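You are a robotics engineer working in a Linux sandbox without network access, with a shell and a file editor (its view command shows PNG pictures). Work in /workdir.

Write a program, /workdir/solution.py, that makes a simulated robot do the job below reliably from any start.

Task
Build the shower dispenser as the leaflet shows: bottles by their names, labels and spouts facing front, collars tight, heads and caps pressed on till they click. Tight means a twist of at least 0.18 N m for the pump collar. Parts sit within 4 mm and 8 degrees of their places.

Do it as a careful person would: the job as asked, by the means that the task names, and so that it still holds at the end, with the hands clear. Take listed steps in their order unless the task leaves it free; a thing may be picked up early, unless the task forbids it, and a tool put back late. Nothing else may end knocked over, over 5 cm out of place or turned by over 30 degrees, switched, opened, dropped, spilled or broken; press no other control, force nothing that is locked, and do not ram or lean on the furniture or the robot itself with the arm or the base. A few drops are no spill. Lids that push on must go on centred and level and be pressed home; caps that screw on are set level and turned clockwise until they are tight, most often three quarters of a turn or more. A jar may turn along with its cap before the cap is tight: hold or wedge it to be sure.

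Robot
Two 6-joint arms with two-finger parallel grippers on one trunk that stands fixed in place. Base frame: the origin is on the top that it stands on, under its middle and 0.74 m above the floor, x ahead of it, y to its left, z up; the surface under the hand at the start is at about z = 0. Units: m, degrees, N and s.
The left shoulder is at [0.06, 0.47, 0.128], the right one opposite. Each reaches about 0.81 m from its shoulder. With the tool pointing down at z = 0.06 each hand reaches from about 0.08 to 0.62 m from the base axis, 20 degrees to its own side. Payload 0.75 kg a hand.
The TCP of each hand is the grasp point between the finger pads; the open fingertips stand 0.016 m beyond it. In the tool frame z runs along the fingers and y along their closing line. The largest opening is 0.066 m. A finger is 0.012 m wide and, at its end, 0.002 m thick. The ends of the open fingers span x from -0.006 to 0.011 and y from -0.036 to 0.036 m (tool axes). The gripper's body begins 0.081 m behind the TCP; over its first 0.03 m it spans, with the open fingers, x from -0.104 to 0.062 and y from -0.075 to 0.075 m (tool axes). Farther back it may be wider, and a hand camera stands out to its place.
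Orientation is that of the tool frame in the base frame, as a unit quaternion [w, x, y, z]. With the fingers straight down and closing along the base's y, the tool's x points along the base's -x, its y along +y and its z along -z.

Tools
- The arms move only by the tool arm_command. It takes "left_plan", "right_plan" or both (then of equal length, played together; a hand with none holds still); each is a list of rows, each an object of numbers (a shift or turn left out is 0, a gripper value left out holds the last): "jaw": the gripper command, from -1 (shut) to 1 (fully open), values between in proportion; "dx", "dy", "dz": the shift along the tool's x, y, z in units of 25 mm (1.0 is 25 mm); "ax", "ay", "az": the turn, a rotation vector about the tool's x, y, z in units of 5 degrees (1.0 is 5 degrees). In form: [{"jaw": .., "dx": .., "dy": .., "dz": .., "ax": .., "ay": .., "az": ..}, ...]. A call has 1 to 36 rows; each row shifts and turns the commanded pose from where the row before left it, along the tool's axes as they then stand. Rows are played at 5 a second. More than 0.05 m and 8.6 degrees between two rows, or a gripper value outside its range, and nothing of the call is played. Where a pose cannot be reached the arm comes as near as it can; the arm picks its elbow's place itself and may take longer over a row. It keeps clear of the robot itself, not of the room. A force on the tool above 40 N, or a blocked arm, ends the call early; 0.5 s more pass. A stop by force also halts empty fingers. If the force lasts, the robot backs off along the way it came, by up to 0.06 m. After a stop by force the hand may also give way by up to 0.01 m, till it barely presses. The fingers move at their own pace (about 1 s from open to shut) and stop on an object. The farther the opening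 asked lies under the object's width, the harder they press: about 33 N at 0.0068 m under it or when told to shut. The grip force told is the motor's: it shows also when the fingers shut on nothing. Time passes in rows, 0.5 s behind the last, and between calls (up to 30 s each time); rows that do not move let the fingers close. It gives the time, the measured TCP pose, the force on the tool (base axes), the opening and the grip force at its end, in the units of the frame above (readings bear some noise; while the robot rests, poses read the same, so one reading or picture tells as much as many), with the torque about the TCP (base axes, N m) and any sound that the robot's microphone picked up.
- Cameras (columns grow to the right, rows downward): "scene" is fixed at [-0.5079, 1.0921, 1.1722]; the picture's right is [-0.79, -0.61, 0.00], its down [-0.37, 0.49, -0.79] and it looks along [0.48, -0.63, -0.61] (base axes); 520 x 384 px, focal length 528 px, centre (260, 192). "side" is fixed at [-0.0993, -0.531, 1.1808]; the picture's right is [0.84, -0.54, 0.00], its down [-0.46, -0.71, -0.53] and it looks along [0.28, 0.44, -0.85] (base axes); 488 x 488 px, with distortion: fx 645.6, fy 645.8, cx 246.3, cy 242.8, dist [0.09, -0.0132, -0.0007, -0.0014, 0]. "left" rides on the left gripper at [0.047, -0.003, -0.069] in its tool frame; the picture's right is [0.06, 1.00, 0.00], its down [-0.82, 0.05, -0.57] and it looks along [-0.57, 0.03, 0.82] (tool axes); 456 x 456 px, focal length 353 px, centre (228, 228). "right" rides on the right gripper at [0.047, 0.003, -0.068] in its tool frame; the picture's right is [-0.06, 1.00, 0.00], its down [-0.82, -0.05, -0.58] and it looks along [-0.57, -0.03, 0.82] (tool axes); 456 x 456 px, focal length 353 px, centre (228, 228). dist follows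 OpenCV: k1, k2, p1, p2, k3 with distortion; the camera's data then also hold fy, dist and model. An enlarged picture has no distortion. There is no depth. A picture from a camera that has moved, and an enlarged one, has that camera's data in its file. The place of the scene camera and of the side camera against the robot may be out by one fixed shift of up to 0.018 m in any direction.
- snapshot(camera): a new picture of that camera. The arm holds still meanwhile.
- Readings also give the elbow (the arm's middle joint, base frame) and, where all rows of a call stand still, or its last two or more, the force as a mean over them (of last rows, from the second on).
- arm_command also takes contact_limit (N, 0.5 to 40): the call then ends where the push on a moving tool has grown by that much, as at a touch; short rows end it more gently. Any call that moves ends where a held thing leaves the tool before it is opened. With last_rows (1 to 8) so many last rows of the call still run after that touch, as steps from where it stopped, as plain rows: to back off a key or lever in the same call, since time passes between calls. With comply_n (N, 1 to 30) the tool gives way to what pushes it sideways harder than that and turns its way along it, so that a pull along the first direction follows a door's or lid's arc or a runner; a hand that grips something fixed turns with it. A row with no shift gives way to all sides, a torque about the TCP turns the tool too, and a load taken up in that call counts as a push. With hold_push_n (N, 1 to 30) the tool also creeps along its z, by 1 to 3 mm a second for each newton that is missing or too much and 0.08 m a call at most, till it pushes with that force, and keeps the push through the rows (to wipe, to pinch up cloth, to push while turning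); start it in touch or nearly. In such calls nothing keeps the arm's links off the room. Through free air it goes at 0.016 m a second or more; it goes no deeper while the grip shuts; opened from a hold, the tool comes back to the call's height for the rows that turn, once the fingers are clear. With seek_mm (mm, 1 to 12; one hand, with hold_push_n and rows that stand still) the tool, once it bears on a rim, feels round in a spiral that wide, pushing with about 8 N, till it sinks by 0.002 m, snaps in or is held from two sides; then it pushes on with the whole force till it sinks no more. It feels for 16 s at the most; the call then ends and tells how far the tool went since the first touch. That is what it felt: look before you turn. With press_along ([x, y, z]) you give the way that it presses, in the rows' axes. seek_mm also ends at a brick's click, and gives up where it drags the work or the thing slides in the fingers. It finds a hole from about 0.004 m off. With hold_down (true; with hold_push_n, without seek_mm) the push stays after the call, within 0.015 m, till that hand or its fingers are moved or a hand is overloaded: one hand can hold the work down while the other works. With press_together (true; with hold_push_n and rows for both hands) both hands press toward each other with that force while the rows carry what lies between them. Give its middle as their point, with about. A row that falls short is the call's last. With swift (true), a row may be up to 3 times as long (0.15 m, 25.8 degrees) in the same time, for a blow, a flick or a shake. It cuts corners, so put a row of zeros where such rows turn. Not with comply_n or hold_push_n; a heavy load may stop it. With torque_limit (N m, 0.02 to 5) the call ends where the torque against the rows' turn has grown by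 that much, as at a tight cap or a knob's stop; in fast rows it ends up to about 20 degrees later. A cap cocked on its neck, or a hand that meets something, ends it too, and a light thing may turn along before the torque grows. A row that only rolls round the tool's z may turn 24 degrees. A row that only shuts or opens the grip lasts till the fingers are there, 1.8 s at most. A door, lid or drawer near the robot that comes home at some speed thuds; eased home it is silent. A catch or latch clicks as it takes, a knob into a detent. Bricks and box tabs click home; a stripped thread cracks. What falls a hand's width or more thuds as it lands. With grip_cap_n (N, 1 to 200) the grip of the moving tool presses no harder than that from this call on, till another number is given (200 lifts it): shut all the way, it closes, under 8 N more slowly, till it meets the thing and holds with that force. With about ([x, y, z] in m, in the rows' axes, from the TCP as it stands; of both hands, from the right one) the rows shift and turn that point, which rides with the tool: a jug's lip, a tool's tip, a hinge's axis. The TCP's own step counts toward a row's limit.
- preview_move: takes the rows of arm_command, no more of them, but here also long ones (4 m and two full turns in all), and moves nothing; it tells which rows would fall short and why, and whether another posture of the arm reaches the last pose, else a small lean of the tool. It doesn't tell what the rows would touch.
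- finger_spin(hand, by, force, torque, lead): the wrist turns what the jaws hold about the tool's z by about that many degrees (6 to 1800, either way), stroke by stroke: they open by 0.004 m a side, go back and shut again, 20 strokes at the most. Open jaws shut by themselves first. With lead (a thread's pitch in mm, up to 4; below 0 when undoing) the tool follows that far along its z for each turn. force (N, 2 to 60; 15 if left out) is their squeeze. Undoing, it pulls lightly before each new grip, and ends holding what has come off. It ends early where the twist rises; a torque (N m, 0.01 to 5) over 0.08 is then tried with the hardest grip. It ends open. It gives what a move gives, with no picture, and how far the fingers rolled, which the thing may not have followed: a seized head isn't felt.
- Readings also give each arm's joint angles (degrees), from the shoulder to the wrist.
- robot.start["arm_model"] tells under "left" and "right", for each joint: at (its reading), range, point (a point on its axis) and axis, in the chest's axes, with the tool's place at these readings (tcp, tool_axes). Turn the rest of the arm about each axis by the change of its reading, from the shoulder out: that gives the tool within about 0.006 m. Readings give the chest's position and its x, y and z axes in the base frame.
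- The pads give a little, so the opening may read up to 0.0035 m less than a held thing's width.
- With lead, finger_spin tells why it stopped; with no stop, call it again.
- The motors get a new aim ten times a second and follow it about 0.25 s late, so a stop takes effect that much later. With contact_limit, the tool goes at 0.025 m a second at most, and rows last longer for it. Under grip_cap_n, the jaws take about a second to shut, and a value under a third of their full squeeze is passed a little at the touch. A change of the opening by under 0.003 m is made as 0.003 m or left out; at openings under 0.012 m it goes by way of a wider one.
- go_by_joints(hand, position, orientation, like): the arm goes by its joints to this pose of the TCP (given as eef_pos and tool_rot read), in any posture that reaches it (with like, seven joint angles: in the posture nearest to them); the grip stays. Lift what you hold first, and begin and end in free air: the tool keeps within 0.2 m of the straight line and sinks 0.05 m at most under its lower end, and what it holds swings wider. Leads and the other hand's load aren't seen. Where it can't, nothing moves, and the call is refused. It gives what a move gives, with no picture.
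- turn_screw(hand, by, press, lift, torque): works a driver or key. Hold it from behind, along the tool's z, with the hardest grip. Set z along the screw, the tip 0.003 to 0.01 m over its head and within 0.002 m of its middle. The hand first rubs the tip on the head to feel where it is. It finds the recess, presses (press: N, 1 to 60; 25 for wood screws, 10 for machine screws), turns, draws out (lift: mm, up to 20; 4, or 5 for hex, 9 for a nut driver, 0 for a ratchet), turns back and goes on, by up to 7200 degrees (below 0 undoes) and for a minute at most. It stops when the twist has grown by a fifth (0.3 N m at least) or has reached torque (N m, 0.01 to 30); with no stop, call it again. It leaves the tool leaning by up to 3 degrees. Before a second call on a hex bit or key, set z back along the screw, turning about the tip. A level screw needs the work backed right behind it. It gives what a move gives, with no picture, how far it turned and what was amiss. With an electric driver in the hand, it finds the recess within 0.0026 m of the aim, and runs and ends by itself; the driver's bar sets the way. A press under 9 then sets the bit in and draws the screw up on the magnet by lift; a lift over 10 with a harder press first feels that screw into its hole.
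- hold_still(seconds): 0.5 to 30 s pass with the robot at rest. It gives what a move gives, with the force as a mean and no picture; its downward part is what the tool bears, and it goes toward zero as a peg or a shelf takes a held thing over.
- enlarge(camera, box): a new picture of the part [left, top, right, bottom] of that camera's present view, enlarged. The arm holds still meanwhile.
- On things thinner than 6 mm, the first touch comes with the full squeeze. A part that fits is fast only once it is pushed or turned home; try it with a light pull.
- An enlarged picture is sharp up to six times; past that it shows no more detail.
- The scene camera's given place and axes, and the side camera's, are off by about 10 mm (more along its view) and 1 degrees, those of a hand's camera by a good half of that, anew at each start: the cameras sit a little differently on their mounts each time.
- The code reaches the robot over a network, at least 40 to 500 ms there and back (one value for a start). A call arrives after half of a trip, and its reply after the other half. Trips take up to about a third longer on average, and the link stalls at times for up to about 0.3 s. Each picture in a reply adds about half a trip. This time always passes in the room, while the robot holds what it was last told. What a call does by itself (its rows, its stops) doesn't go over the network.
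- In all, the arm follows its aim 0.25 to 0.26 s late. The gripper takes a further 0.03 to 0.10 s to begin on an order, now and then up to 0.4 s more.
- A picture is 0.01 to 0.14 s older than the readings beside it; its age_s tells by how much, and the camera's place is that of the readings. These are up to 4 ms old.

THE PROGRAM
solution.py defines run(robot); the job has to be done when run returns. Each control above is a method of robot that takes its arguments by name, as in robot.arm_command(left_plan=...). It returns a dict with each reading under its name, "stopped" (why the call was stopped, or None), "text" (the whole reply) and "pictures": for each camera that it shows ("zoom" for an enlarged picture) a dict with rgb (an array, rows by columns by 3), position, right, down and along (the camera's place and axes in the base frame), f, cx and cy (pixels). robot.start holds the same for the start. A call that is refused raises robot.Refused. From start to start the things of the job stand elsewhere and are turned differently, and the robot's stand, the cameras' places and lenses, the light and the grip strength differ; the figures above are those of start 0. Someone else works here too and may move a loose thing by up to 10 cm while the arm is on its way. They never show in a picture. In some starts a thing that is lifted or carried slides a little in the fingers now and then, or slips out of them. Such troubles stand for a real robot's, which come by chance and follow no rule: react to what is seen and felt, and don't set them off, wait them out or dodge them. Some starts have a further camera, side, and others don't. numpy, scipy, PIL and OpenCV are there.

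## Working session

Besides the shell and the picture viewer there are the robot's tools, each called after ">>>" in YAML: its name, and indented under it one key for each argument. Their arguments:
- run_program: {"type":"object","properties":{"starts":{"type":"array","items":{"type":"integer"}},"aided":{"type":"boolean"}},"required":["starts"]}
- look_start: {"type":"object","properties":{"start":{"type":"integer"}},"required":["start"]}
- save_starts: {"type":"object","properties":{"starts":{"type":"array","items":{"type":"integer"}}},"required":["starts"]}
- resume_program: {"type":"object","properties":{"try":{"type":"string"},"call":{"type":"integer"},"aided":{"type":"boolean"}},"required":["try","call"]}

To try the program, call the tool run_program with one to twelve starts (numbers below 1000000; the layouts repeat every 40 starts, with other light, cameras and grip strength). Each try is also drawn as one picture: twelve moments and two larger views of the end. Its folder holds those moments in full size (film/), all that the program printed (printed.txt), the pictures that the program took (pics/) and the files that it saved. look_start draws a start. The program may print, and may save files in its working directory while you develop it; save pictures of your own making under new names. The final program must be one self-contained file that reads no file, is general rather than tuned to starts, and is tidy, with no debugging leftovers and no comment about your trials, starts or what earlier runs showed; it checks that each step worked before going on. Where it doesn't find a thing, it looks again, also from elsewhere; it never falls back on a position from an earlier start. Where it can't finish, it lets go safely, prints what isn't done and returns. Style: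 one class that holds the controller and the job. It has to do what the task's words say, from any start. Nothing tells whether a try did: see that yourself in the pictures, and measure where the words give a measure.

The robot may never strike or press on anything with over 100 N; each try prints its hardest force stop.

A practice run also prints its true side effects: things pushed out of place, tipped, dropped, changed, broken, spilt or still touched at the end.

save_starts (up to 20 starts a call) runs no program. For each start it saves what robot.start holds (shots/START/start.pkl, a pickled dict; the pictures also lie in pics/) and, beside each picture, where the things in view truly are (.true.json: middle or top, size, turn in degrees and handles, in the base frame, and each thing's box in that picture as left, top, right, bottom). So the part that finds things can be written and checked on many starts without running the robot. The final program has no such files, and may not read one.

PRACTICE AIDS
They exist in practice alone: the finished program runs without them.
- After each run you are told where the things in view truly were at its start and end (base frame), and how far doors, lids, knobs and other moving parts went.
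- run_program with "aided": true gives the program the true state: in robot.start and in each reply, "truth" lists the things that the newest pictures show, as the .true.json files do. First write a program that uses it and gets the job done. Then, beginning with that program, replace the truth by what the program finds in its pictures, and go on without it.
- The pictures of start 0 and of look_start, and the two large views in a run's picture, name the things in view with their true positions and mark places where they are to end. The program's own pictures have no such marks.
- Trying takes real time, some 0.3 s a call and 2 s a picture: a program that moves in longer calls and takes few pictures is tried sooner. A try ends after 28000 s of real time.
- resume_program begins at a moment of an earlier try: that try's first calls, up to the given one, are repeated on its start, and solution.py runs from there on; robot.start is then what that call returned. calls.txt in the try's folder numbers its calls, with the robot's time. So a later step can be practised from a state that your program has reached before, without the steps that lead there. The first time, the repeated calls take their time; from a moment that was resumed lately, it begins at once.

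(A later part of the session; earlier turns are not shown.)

```bash
cd /workdir && cat dev/build.py dev/rig.py && wc -l src/* && cat src/40_job.py
```

```text
import glob,os
def text(): return ''.join(open(f).read() for f in sorted(glob.glob('/workdir/src/*.py')))
def build():
    t=text()
    if open('/workdir/dev/core.py').read()!=t: open('/tmp/core%d'%os.getpid(),'w').write(t); os.system('mv /tmp/core%d /workdir/dev/core.py'%os.getpid())
if __name__=='__main__': build()
"""development harness: call counting, checkpoints, logging (log.txt), marked shots"""
import pickle, sys, os, glob, time, traceback
import build; build.build()
from core import *
import core
np.set_printoptions(precision=4,suppress=True,linewidth=220)
KIND={k.name:k for k in STEPS+[PUMP_RACK,LEAFLET_STAND]}
TRUE={'drip grid':DRIP_GRID,'lock bar':LOCK_BAR,'shampoo dispenser bottle':SHAMPOO,'conditioner dispenser bottle':CONDITIONER,'shower gel dispenser bottle':SHOWER_GEL,'lock cap':LOCK_CAP,'soap pump':SOAP_PUMP,'pump collar':PUMP_COLLAR,'pump head':PUMP_HEAD}
LOG=[]; OUT=[sys.stdout]; JOB=[None]
def say(*a): print('#%d'%(JOB[0].robot.n if JOB[0] else 0),*a,file=OUT[0],flush=True)
def err(a,b): return np.r_[(a[:3,3]-b[:3,3])*1e3,untwist(a@inverse(b))[3:]*57.3].round(1)
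def pos(P): return '(%.3f %.3f %.3f y%.0f t%.0f)'%(*P[:3,3],bearing(P[:,0]),tilt(P))
def mark(v,form,pose):
    if hasattr(v,'slim'): v.slim.setdefault('marks',[]).append((form,inverse(v.pose)@pose))
def spy(name,iv,iform,ipose):
    f=getattr(core,name)
    def g(*a,**k):
        r=f(*a,**k); who=sys._getframe(1).f_code.co_name
        if JOB[0] and hasattr(Builder,who):
            v=a[iv][0] if isinstance(a[iv],list) else a[iv]; form=getattr(a[iform],'form',a[iform]); mark(v,form,r.pose)
            say('  ',who,name,err(r.pose,a[ipose]),'q%.2f n%d'%(r.quality,r.count),'c%.2f'%r.cover if hasattr(r,'cover') else '')
        return r
    setattr(core,name,g)
spy('fit',0,1,2); spy('refit',0,1,2); spy('examine',0,1,2)
class Proxy:
    def __init__(s,robot,n=0): s.r=robot; s.n=n; s.start=robot.start; s.Refused=robot.Refused; s.truth=robot.start.get('truth')
    def __getattr__(s,k):
        f=getattr(s.r,k)
        def g(**kw):
            r=f(**kw); s.n+=1
            if r.get('truth'): s.truth=r['truth']
            if r.get('pictures'): s.pic=list(r['pictures'].values())[0]
            if r.get('heard'): say('  HEARD',r['heard'],k)
            if r.get('stopped'): say('  STOP',r['stopped'][:110])
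            if k=='arm_command' and 'short' in r['text']: say('  SHORT',[l for l in r['text'].split('\n') if 'short' in l][0][:200])
            return r
        return g
def slim(v):
    if not hasattr(v,'slim'): v.slim=dict(arm=v.arm.name,pic={**v.pic,'rgb':cv2.imencode('.jpg',np.ascontiguousarray(v.pic['rgb'][...,::-1]),[1,97,cv2.IMWRITE_JPEG_SAMPLING_FACTOR,cv2.IMWRITE_JPEG_SAMPLING_FACTOR_444])[1]},opening=v.opening,truth=v.truth,n=v.n)
    return v.slim
def fat(job,d):
    pic=dict(d['pic'])
    if pic['rgb'].ndim<3: pic['rgb']=cv2.imdecode(pic['rgb'],1)[...,::-1]
    v=make_view([a for a in job.arms if a.name==d['arm']][0],pic,d['opening']); v.pic=pic; v.truth=d['truth']; v.n=d['n']; v.slim=d; return v
class Rig(Builder):
    def __init__(s,robot):
        super().__init__(Proxy(robot)); s.shots=[]; JOB[0]=s
    def note(s,r):
        super().note(r); LOG.append(dict(call=s.robot.n,t=r['time'],**{a.name:dict(q=a.q,c=a.command,b=a.bias,T=s.tool(a)[:3,3],w=a.opening,F=r[a.name+'_ft_force']+r[a.name+'_ft_torque']) for a in s.arms}))
    def look(s,arm):
        v=super().look(arm); v.pic=s.robot.pic; v.truth=s.robot.truth; v.n=s.robot.n; s.shots.append(slim(v)); return v
    def prepare(s):
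        super().prepare(); say('base',pos(s.base),*[calibrate(a,s.base).round(1) for a in s.arms]); s.save('cal',True)
    def take_stock(s):
        super().take_stock(); say('stock',*[p.kind.name[-6:]+('LOST' if p.lost else pos(p.pose)) for p in s.parts])
    def install(s,kind,seat):
        say('INSTALL',kind.name,'%.2f'%seat[1,3],'t%.0f'%s.reading['time']); s.save('%d'%s.robot.n); super().install(kind,seat)
    def bring(s,part,seat):
        try: super().bring(part,seat)
        except RuntimeError as e: say(' TROUBLE',e); raise
    def tighten(s,part):
        try: super().tighten(part)
        except RuntimeError as e: say(' TROUBLE',e); raise
    def find_base(s,arm):
        say(' SEARCH base'); super().find_base(arm); say(' found',pos(s.base))
    def search(s,part):
        say(' SEARCH',part.kind.name); s.save('%d'%s.robot.n); super().search(part); say(' found',pos(part.pose))
    def plan(s,part,goal):
        r=super().plan(part,goal); h=r[0]; say(' plan',h.arm.name,h.heading,h.lean,'%.2f'%h.cost,h.q.round().astype(int),'' if r[2] is goal else 'RELAY '+pos(r[2])); return r
    def check_grip(s,arm,v):
        p=arm.held; o=p.in_hand; super().check_grip(arm,v); T=s.tool(arm); mark(v,p.kind.form,T@p.in_hand); c=at(z=p.kind.tip+.005); e=err(p.in_hand@c,o@c)
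        say('   grip',e,'q%.2f'%best_fit(v,p.kind.form,[],T@p.in_hand,(1e-4,)*3+(.1,)*3).quality,'w%.4f'%arm.opening,'SLID'*int(abs(e).max()>3))
    def lower(s,arm,goal,top,bottom):
        e=err(s.tool(arm),goal); h=super().lower(arm,goal,top,bottom); say('   lower',e[:3],'->',err(s.tool(arm),goal),'BLOCKED'*int(h>bottom+.003)); return h
    def press(s,arm,goal,since):
        n=s.robot.n
        try: super().press(arm,goal,since)
        finally: say('   press',s.robot.n-n,err(s.tool(arm),goal),s.reading[arm.name+'_ft_force'])
    def spin(s,arm,*a,**k):
        t=super().spin(arm,*a,**k); s.tw.append('%.0f:%.2f'%(arm.q[5],t)); return t
    def stroke(s,arm):
        s.tw=[]; r=super().stroke(arm); say('   stroke',*s.tw,'w%.4f'%arm.opening,r); return r
    def save(s,name,views=False):
        d={k:v for k,v in s.__dict__.items() if k not in('robot','views','shots')}; d['views']=[slim(v) for v in s.views if views]; d['n']=s.robot.n
        d['reading']={k:v for k,v in s.reading.items() if k!='pictures'}; pickle.dump(d,open(name+'.ck','wb'))
    def dump(s): pickle.dump(LOG,open('log.pkl','wb')); pickle.dump(s.shots,open('shots.pkl','wb')); s.save('end')
def load(f,robot=None):
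    d=pickle.load(open(f,'rb')); s=Rig.__new__(Rig); s.__dict__.update(d); s.shots=[]; s.views=[fat(s,v) for v in d['views']]
    s.fixtures=[(MAST,np.eye(4))]+[(ARM_FOOT,at(*a.shoulder[:2])) for a in s.arms]
    for p in s.parts:
        p.kind=KIND[p.kind.name]
        if p.seat is not None: p.seat=min(p.kind.seats,key=lambda x:apart(x,p.seat))
    if robot: s.robot=Proxy(robot,d['n']); JOB[0]=s
    return s
def rundir(r): return glob.glob('/workdir/runs/'+r+'*')[0] if '_' not in r else '/workdir/runs/'+r.replace('_','_start')
def run(robot,ck=None):
    OUT[0]=open('log.txt','w'); t0=time.time(); j=load(rundir(ck[0])+'/%s.ck'%ck[1],robot) if ck else Rig(robot)
    try: j.build(); say('DONE'); print('DONE')
    except RuntimeError as e: say('FAILED',e); print('FAILED',e)
    except Exception: say('CRASH',traceback.format_exc()); print('CRASH')
    finally: j.dump(); say('real %.0f cpu %.0f'%(time.time()-t0,time.process_time()))
def draw(v,sh,M,z=2,im=None,col=(0,255,0),others=(),gamma=1):
    if im is None: im=cv2.resize((255*(v.pic['rgb'][...,::-1]/255.)**gamma).astype(np.uint8),None,fx=z,fy=z,interpolation=cv2.INTER_CUBIC)
    if sh is not None:
        for p in visible_edges(v,sh,M,others).where: cv2.circle(im,tuple(np.round(((p+.5)*z-.5)*16).astype(int).tolist()),14,col,-1,cv2.LINE_AA,4)
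    return im
def sheet(ims,cols,f='/workdir/view/a.png'):
    ims=list(ims)
    while len(ims)%cols: ims.append(0*ims[0])
    cv2.imwrite(f,np.vstack([np.hstack(ims[i:i+cols]) for i in range(0,len(ims),cols)]))
def sub(f,*pairs):
    f=glob.glob('/workdir/src/'+f+'*')[0]; s=open(f).read()
    for a,b in zip(pairs[::2],pairs[1::2]):
        assert s.count(a)==1,(s.count(a),a); s=s.replace(a,b)
    open(f,'w').write(s)
   10 src/00_head.py
  165 src/10_geometry.py
  137 src/20_shapes.py
   56 src/22_parts.py
   35 src/24_kinds.py
  219 src/30_vision.py
  162 src/32_search.py
   74 src/35_motion.py
  111 src/37_planning.py
  601 src/40_job.py
 1570 total


# --------------------------------------------------------------------- job

THREAD_PITCH, TIGHT = 0.003, 0.26  # m per turn; N m over the twist of free running
NUDGES = [(0, 0), (0, 0), (0.0015, 0), (-0.0015, 0), (0, 0.0015), (0, -0.0015)]


class Builder:
    """Drives the arms and builds the dispenser. A step that fails raises RuntimeError."""

    def __init__(self, robot):
        self.robot = robot
        self.reading = robot.start
        self.arms = [make_arm(name, robot.start) for name in ("left", "right")]
        self.fixtures = [(MAST, np.eye(4))] + [(ARM_FOOT, at(*arm.shoulder[:2])) for arm in self.arms]
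        self.base = np.eye(4)
        self.views, self.parts, self.sounds = [], [], []

    # -- moving

    def send(self, arm, rows, may_stop=False, **options):
        """Play rows; tells whether they ran to their end."""
        for first in range(0, len(rows), 36):
            plan = {arm.name + "_plan": rows[first:first + 36]}
            self.note(self.robot.arm_command(**plan, **options))
            stopped = self.reading["stopped"]
            if stopped:
                arm.command = arm.q
            if arm.held and (arm.opening < arm.held.kind.width - 0.005 or "left the tool" in (stopped or "")):
                part, arm.held = arm.held, None
                part.pose, part.lost = self.tool(arm) @ part.in_hand, True
                raise RuntimeError(f"the {part.kind.name} slipped out of the fingers")
            if stopped and not may_stop:
                raise RuntimeError(stopped)
            if stopped:
                return False
        return True

    def note(self, reading):
        self.reading = reading
        if reading.get("heard"):
            self.sounds.append(str(reading["heard"]))
        for arm in self.arms:
            arm.q = backward(at(*-arm.shoulder) @ read_pose(reading, arm.name))
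            arm.opening = reading[arm.name + "_gripper_width"]

    def heard(self, since, *words):
        return any(word in sound for sound in self.sounds[since:] for word in words)

    def tool(self, arm):
        return tool_pose(arm, arm.q)

    def follow(self, arm, way, speed=0.17, ending=REST, learn=0.7, **options):
        """Move through postures; what is missed at the end corrects the commands that follow."""
        rows, last = [], arm.q
        for q in paced([arm.q, *way], speed):
            moved = abs(q - last) > JITTER
            arm.direction = np.where(moved, np.sign(q - last), arm.direction)
            last = np.where(moved, q, last)
            command = q + arm.bias + lead(q, arm.direction)
            rows.append(row(arm.command, command))
            arm.command = command
        done = self.send(arm, rows + ending, **options)
        if done:
            arm.bias = (arm.bias + learn * (way[-1] - arm.q).clip(-1.5, 1.5)).clip(-4, 4)
        return done

    def glide(self, arm, pose, speed=0.06, **options):
        return self.follow(arm, straight(arm, self.tool(arm), pose), speed, SHIVER + REST, **options)

    def settle(self, arm, pose, tolerance=0.0006):
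        for _ in range(4):
            self.glide(arm, pose)
            if norm((self.tool(arm) - pose)[:3, 3] * [1, 1, 0.4]) < tolerance:
                break

    def travel(self, arm, q):
        self.park(self.arms[arm is self.arms[0]])
        arm.parked = False
        self.follow(arm, route(arm, q, self.obstacles()))

    def park(self, arm):
        if not arm.parked:
            self.follow(arm, route(arm, outlook(arm, 15, 0.2, 0.28), self.obstacles()))
            arm.parked = True

    def set_jaw(self, arm, opening, force=200):
        self.send(arm, [{"jaw": float(np.clip(2 * opening / OPEN - 1, -1, 1))}], grip_cap_n=force)

    def nearer_arm(self, pose):
        return min(self.arms, key=lambda arm: norm(pose[:2, 3] - arm.shoulder[:2]))

    # -- looking

    def obstacles(self, *without):
        hidden_parts = [arm.held for arm in self.arms] + list(without)
        return self.fixtures + [(BASE, self.base)] + [
            (part.kind.form, part.pose) for part in self.parts
            if not part.lost and not any(part is other for other in hidden_parts)]

    def seated(self):
        return [part for part in self.parts if part.seat is not None]

    def assembly(self):
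        return joined([(BASE, np.zeros(3))] + [(part.kind.form, part.seat[:3, 3]) for part in self.seated()])

    def look(self, arm):
        picture = self.robot.snapshot(camera=arm.name)["pictures"][arm.name]
        return make_view(arm, picture, arm.opening)

    def look_from(self, arm, postures):
        """Views from postures that lie high over everything."""
        views = []
        for q in postures:
            if q is not None:
                if views or not self.parts:
                    self.follow(arm, [q])
                else:
                    self.travel(arm, q)
                views.append(self.look(arm))
        return views

    def survey(self, arm):
        """Look over the arm's side of the table, and learn the arm's errors from the base."""
        arm.parked = False
        views = self.look_from(arm, [outlook(arm, inward, 0.17, 0.3, -8) for inward in (-12, 25, 62, 100)]
                               + [outlook(arm, inward, 0.33, 0.3) for inward in (85, 65)])
        arm.sightings = [sight_fingers(arm, views)]
        calibrate(arm, self.base)
        guess, view = spot_base([place_view(view) for view in views[-2:]])
        if arm is self.arms[0]:
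            self.base = guess
        target = guess[:3, 3] + [-0.02, 0, 0.02]
        close = self.look_from(arm, [
            gaze(arm, target, arm.side * roll, lean, distance, 0.2)
            for roll, lean, distance in ((150, 20, 0.33), (80, 10, 0.33), (0, 0, 0.31),
                                         (0, 25, 0.4), (-80, 10, 0.33), (-155, 35, 0.36))])
        for rough, batch in ((True, [view] + close), (False, views + close)):
            fits = [sight_base(view, spot_base([view])[0] if rough else self.base, rough) for view in batch]
            arm.sightings[1:] = [sighting(view.q, view, found) for view, found in zip(batch, fits)
                                 if found.quality > 0.55 and found.count > 130]
            calibrate(arm, self.base)
            if arm is self.arms[0]:
                self.base = at(*-arm.error[STAND][:2]) @ self.base
            calibrate(arm, self.base)
            for view in views + close:
                place_view(view)
        self.views += views + close
        self.views += self.look_from(arm, [outlook(arm, inward, 0.31, 0.3) for inward in (42, 20, -2)])
        self.park(arm)

    def prepare(self):
        self.park(self.arms[1])
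        for arm in self.arms:
            self.survey(arm)
        shift = np.mean([arm.error[STAND] for arm in self.arms], 0) * [1, 1, 0]
        self.base = at(*-shift) @ self.base
        for arm in self.arms:
            calibrate(arm, self.base)
        for view in self.views:
            place_view(view)
< truncated lines 296-432 >
...ling

    def allows(self, hold):
        """Whether the robot, which keeps clear of itself, would go to a hold."""
        way = np.linspace(hold.arm.command, hold.q, 9)
        preview = self.robot.preview_move(**{hold.arm.name + "_plan": [row(*step) for step in zip(way, way[1:])]})
        return "last pose" not in preview["text"]

    def plan(self, part, goal):
        """A hold to take a part by, how it is turned when set down, and where: at goal or on the way."""
        kind, others = part.kind, self.obstacles(part)
        here = holds(self.arms, kind, part.pose, kind.entry + 0.03, others)
        there = holds(self.arms, kind, goal, kind.lift, others)
        stations = free_spots(self.arms, kind, others)[:40]
        if kind is SOAP_PUMP:
            stations = [self.base @ seat for seat in kind.seats if self.in_seat(seat) is None]
        options, detour = [], 2 if kind.clicks else 5
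        for place in [goal, *stations]:
            ends = there if place is goal else holds(self.arms, kind, place, kind.entry + 0.03, others)
            onward = 0 if place is goal else detour + min([np.inf] + [pair[0] for pair in pairs(ends, there)])
            for cost, first, second in pairs(here, ends):
                if cost + onward >= min([np.inf] + [option[0] for option in options]):
                    break
                if self.allows(first) and self.allows(second):
                    options.append((cost + onward, first, turn(2, second.heading - first.heading), place))
            if options and options[-1][0] < detour + 1:
                break
        if not options:
            raise RuntimeError(f"no arm can bring the {kind.name} to its place")
        return options[-1][1:]

    def take(self, part, hold):
        """Grip a part and lift it. Tells whether it was still where the hold was planned for."""
        arm, kind, planned = hold.arm, part.kind, part.pose
        grip = grasp(kind, hold.heading, hold.lean)
        clear = kind.form.bounds[1, 2] - kind.tip
        self.set_jaw(arm, OPEN)
        self.travel(arm, motor_angles(arm, part.pose @ grip @ at(z=-max(0.05, clear + 0.015))))
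        for slack, back in ((0.004, min(clear, 0.03) + 0.006), (0.0015, 0.006)):
            found = examine(self.look(arm), kind, part.pose, self.obstacles(part), slack)
            part.lost = found.sure < 0.45
            part.pose = part.pose if part.lost else found.pose
            if part.lost or apart(part.pose, planned) > 0.008:
                return False
            if back < 0.01:
                self.set_jaw(arm, kind.width + JAW_ROOM)
            self.glide(arm, part.pose @ grip @ at(z=-back))
        if norm((self.tool(arm) - part.pose @ grip)[:3, 3]) > 0.012:
            raise RuntimeError(f"the fingers met something over the {kind.name}")
        self.settle(arm, part.pose @ grip, 0.0008)
        self.set_jaw(arm, kind.width - 0.008)
        if not -0.004 < arm.opening - kind.width < 0.002:
            self.set_jaw(arm, kind.width + JAW_ROOM)
            raise RuntimeError(f"the fingers did not close on the {kind.name}")
        missed = untwist(inverse(self.tool(arm)) @ part.pose @ grip) * [1, 0, 1, 0, 1, 0]
        part.in_hand, part.seat, part.rack, arm.held = twist(missed) @ inverse(grip), None, None, part
        self.check_grip(arm, self.look(arm))
        for height in (0.008, kind.entry + 0.018):
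            self.glide(arm, at(z=height) @ part.pose @ grip)
        return True

    def lower(self, arm, goal, top, bottom):
        """Lower the tool toward a pose in small steps; tells how high over it the tool came to rest."""
        aim = height = top
        while aim > bottom - 0.004:
            aim -= 0.003 if aim - bottom < 0.035 else 0.006
            self.glide(arm, at(z=aim) @ goal, learn=0)
            before, height = height, self.tool(arm)[2, 3] - goal[2, 3]
            if height - aim > 0.0045 and before - height < 0.0012:
                break
        return height

    def let_go(self, arm, width):
        arm.held = None
        self.follow(arm, [arm.q], learn=0)
        self.set_jaw(arm, width + 0.01)
        self.glide(arm, self.tool(arm) @ at(z=-0.055))
        self.set_jaw(arm, OPEN)

    def put_down(self, arm, pose):
        """Stand the held part on the table, or hang a pump back in its rack."""
        part = arm.held
        top = 0.008 + FLANGE * (part.kind is SOAP_PUMP)
        self.travel(arm, motor_angles(arm, at(z=top + 0.02) @ pose @ inverse(part.in_hand)))
        self.check_grip(arm, self.look(arm))
        self.settle(arm, at(z=top) @ pose @ inverse(part.in_hand), 0.001)
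        self.lower(arm, pose @ inverse(part.in_hand), top, 0)
        part.pose = pose
        self.let_go(arm, part.kind.width)

    def aim(self, arm, seat, base):
        """The tool's pose that has the held part in its seat, from a fresh look at both."""
        part, view = arm.held, self.look(arm)
        self.check_grip(arm, view)
        if part.kind.clicks:
            mouth = detail(self.assembly(), seat[:3, 3] + [0, 0, part.kind.entry], 0.032)
            found = refit(view, mouth, base, (0.001, 0.001, 0.0003, 0, 0, 0), self.beside_base(arm))
            if found.quality > 0.5 and found.count > 12:
                base = found.pose
        return base @ seat @ inverse(part.in_hand)

    def insert(self, arm, seat):
        """Bring the held part down into a seat, as far as it goes without force."""
        part, kind = arm.held, arm.held.kind
        for searched in (False, True):
            self.travel(arm, motor_angles(arm, at(z=kind.lift) @ self.base @ seat @ inverse(part.in_hand)))
            view = self.look(arm)
            self.check_grip(arm, view)
            base = self.track_base(arm, view)
            if base is not None or searched:
                break
            self.find_base(arm)
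        base = self.base if base is None else base
        goal = base @ seat @ inverse(part.in_hand)
        self.glide(arm, at(z=kind.lift) @ goal)
        for nudge in NUDGES:
            self.glide(arm, at(z=kind.entry + 0.014) @ goal)
            goal = at(*nudge) @ self.aim(arm, seat, base)
            self.glide(arm, at(z=kind.entry + 0.009) @ goal)
            self.settle(arm, at(z=kind.entry + 0.005) @ goal)
            if self.lower(arm, goal, kind.entry + 0.005, kind.rest) < kind.rest + 0.003:
                return goal
        raise RuntimeError(f"the {kind.name} does not go into its seat")

    def press(self, arm, goal, since):
        """Push straight down, harder and harder, until the held part clicks."""
        target = at(z=arm.held.kind.rest) @ goal
        drift = np.zeros(2)
        for force in range(6, 37, 3):
            if self.heard(since, "snap", "click"):
                break
            q = motor_angles(arm, at(*-drift) @ target)
            q = q - np.degrees(jacobian(arm, q, PADS)[2]) * force / STIFFNESS
            if not self.follow(arm, [q], 0.03, learn=0, may_stop=True):
                break
            drift = (drift + 0.7 * (self.tool(arm) - target)[:2, 3]).clip(-0.006, 0.006)
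        if not self.heard(since, "snap", "click"):
            raise RuntimeError(f"the {arm.held.kind.name} did not click")

    def spin(self, arm, degrees, step, **options):
        """Turn the wrist clockwise, following the thread; tells the twist at the end."""
        count = max(1, round(degrees / step))
        for _ in range(count):
            arm.command = backward(forward(arm.command) @ at(z=THREAD_PITCH * step / 360, yaw=step))
        rows = [{"az": step / 5, "dz": THREAD_PITCH * step / 360 / 0.025}] * count
        self.send(arm, rows, may_stop=True, **options)
        return -self.tool(arm)[:3, 2] @ self.reading[arm.name + "_ft_torque"]

    def stroke(self, arm):
        """Turn the gripped collar as far as the wrist goes; tells whether it became tight."""
        running = [min(self.spin(arm, 2, 1), 0.1)]
        while arm.q[5] < 130 and arm.opening > PUMP_COLLAR.width - 0.004:
            twist_now = self.spin(arm, min(135 - arm.q[5], 72), 4, torque_limit=0.11)
            if self.reading["stopped"] or twist_now > np.median(running) + 0.08:
                self.set_jaw(arm, 0)
                for _ in range(12):
                    if self.spin(arm, 2, 1) > np.median(running) + TIGHT:
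                        return True
                return False
            running.append(twist_now)
        return False

    def tighten(self, part):
        """Screw a collar down, stroke by stroke, with the hand upright on its axis."""
        arm = self.nearer_arm(part.pose)
        centre = apply(part.pose, (0, 0, PUMP_COLLAR.rest))

        def posture(height):
            pose = hand_pose(centre + [0, 0, FINGER_TIP[0, 2] + height], bearing(centre - arm.shoulder))
            return np.r_[motor_angles(arm, pose)[:5], -155]

        self.travel(arm, posture(0.04))
        for _ in range(10):
            self.set_jaw(arm, 0.041)
            self.follow(arm, [posture(0.014)], ending=SHIVER + REST)
            found = refit(self.look(arm), COLLAR, at(*centre), (0.0015, 0.0015, 0.0015, 1, 1, 0),
                          self.obstacles(part))
            if found.quality < 0.4:
                raise RuntimeError("the collar is not on its neck")
            centre = apply(found.pose, (0, 0, 0.016)) - [0, 0, 0.016]
            self.settle(arm, tool_pose(arm, posture(0.002)), 0.0008)
            self.set_jaw(arm, 0, 14)
            tight = self.stroke(arm)
            self.follow(arm, [arm.q], learn=0)
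            self.set_jaw(arm, 0.041)
            self.glide(arm, self.tool(arm) @ at(z=-0.012))
            if tight:
                return self.let_go(arm, PUMP_COLLAR.width)
            centre[2] -= THREAD_PITCH * (arm.q[5] + 155) / 360
        raise RuntimeError("the collar does not get tight")

    def sits(self, arm, part):
        """Whether a part is seen where it was put; if it is not, it counts as lost."""
        view, socket = self.look(arm), inverse(self.base) @ part.pose
        base = self.sight_dispenser(arm, view)
        part.pose = (self.base if base is None else base) @ socket
        found = refit(view, part.kind.form, part.pose,
                      (0.002, 0.002, 0.002, 2, 2, 3 * (part.kind.period > 90)), self.obstacles(part))
        off = untwist(inverse(part.pose @ at(z=part.kind.tip)) @ found.pose @ at(z=part.kind.tip))
        return found.quality > 0.3 and norm(off[:3]) < 0.0045 and math.degrees(norm(off[3:])) < 7

    def bring(self, part, seat):
        """Take a part to its seat, by way of other places if need be."""
        for _ in range(6):
            if part.lost:
                self.search(part)
            goal = self.base @ seat
            hold, turned, place = self.plan(part, goal)
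            arm, socket = hold.arm, inverse(self.base) @ place
            if not self.take(part, hold):
                continue
            if place is not goal and part.kind is not SOAP_PUMP:
                self.put_down(arm, place @ turned)
                continue
            since = len(self.sounds)
            home = self.insert(arm, socket @ turned)
            if part.kind.clicks:
                self.press(arm, home, since)
            part.pose = self.base @ socket @ at(z=0 if part.kind.clicks else part.kind.rest)
            self.let_go(arm, part.kind.width)
            if not self.sits(arm, part) and not part.kind.clicks:
                raise RuntimeError(f"the {part.kind.name} does not sit in its place")
            if place is goal:
                part.seat, part.pose = seat, self.base @ seat
                return
        raise RuntimeError(f"the {part.kind.name} could not be taken")

    def free_hands(self):
        """After a mishap: back off, and stand down what is held."""
        for arm in self.arms:
            if arm.parked:
                continue
            part = arm.held
            if not part:
                self.set_jaw(arm, arm.opening + 0.008)
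            self.glide(arm, at(z=0.04 + (part.kind.entry if part else 0)) @ self.tool(arm), learn=0, may_stop=True)
            arm.bias, arm.command = np.zeros(6), arm.q + lead(arm.q, arm.direction)
            if part:
                places = free_spots([arm], part.kind, self.obstacles())
                if part.kind is SOAP_PUMP:
                    places = [part.home.pose @ part.hole]
                for pose in (place @ turn(2, yaw) for place in places for yaw in range(0, 360, 30)):
                    q = motor_angles(arm, pose @ inverse(part.in_hand))
                    if within_reach(q) and 60 < q[2] < 138 and clearances(
                            self.obstacles(), [arm_balls(arm, q, arm.opening + JAW_ROOM)])[0] > 0.001:
                        self.put_down(arm, pose)
                        break
                else:
                    raise RuntimeError(f"there is no room to put the {part.kind.name} down")

    def attempt(self, step, *arguments):
        for tries in range(5):
            try:
                if tries:
                    self.free_hands()
                return step(*arguments)
            except RuntimeError as trouble:
                if tries == 4:
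                    raise
                print("Trying again:", trouble)

    def in_seat(self, seat):
        return next((part for part in self.parts if part.seat is seat), None)

    def install(self, kind, seat):
        loose = [part for part in self.parts if part.kind is kind and part.seat is None]
        part = min(loose, key=lambda part: np.inf if part.lost else apart(part.pose, self.base @ seat))
        self.attempt(self.bring, part, seat)
        if kind is PUMP_COLLAR:
            self.attempt(self.tighten, part)

    def check_labels(self):
        """Look at the bottles from the front, and turn any that shows no label there."""
        arm, target = self.nearer_arm(self.base), apply(self.base, (-0.023, 0, 0.06))
        roll = wrap(bearing(self.base[:, 0]) - bearing(target - arm.shoulder))
        views = self.look_from(arm, [gaze(arm, target, roll, 0, 0.25, 0.2, 24)])
        for kind in BOTTLES:
            part = self.in_seat(kind.seats[0])
            if views and label_marks(views, part.pose, self.obstacles(part))[0] < -0.25:
                self.read_label(part, views)
                if part.pose[:3, 0] @ self.base[:3, 0] < 0.7:
                    part.seat = None
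                    self.install(kind, kind.seats[0])

    def build(self):
        if not self.parts:
            self.prepare()
            self.take_stock()
        for kind in STEPS:
            for seat in kind.seats:
                if self.in_seat(seat) is None:
                    if kind is LOCK_BAR:
                        self.check_labels()
                    self.install(kind, seat)
        for arm in self.arms:
            self.park(arm)


def run(robot):
    try:
        Builder(robot).build()
    except RuntimeError as trouble:
        print("Not done:", trouble)
```

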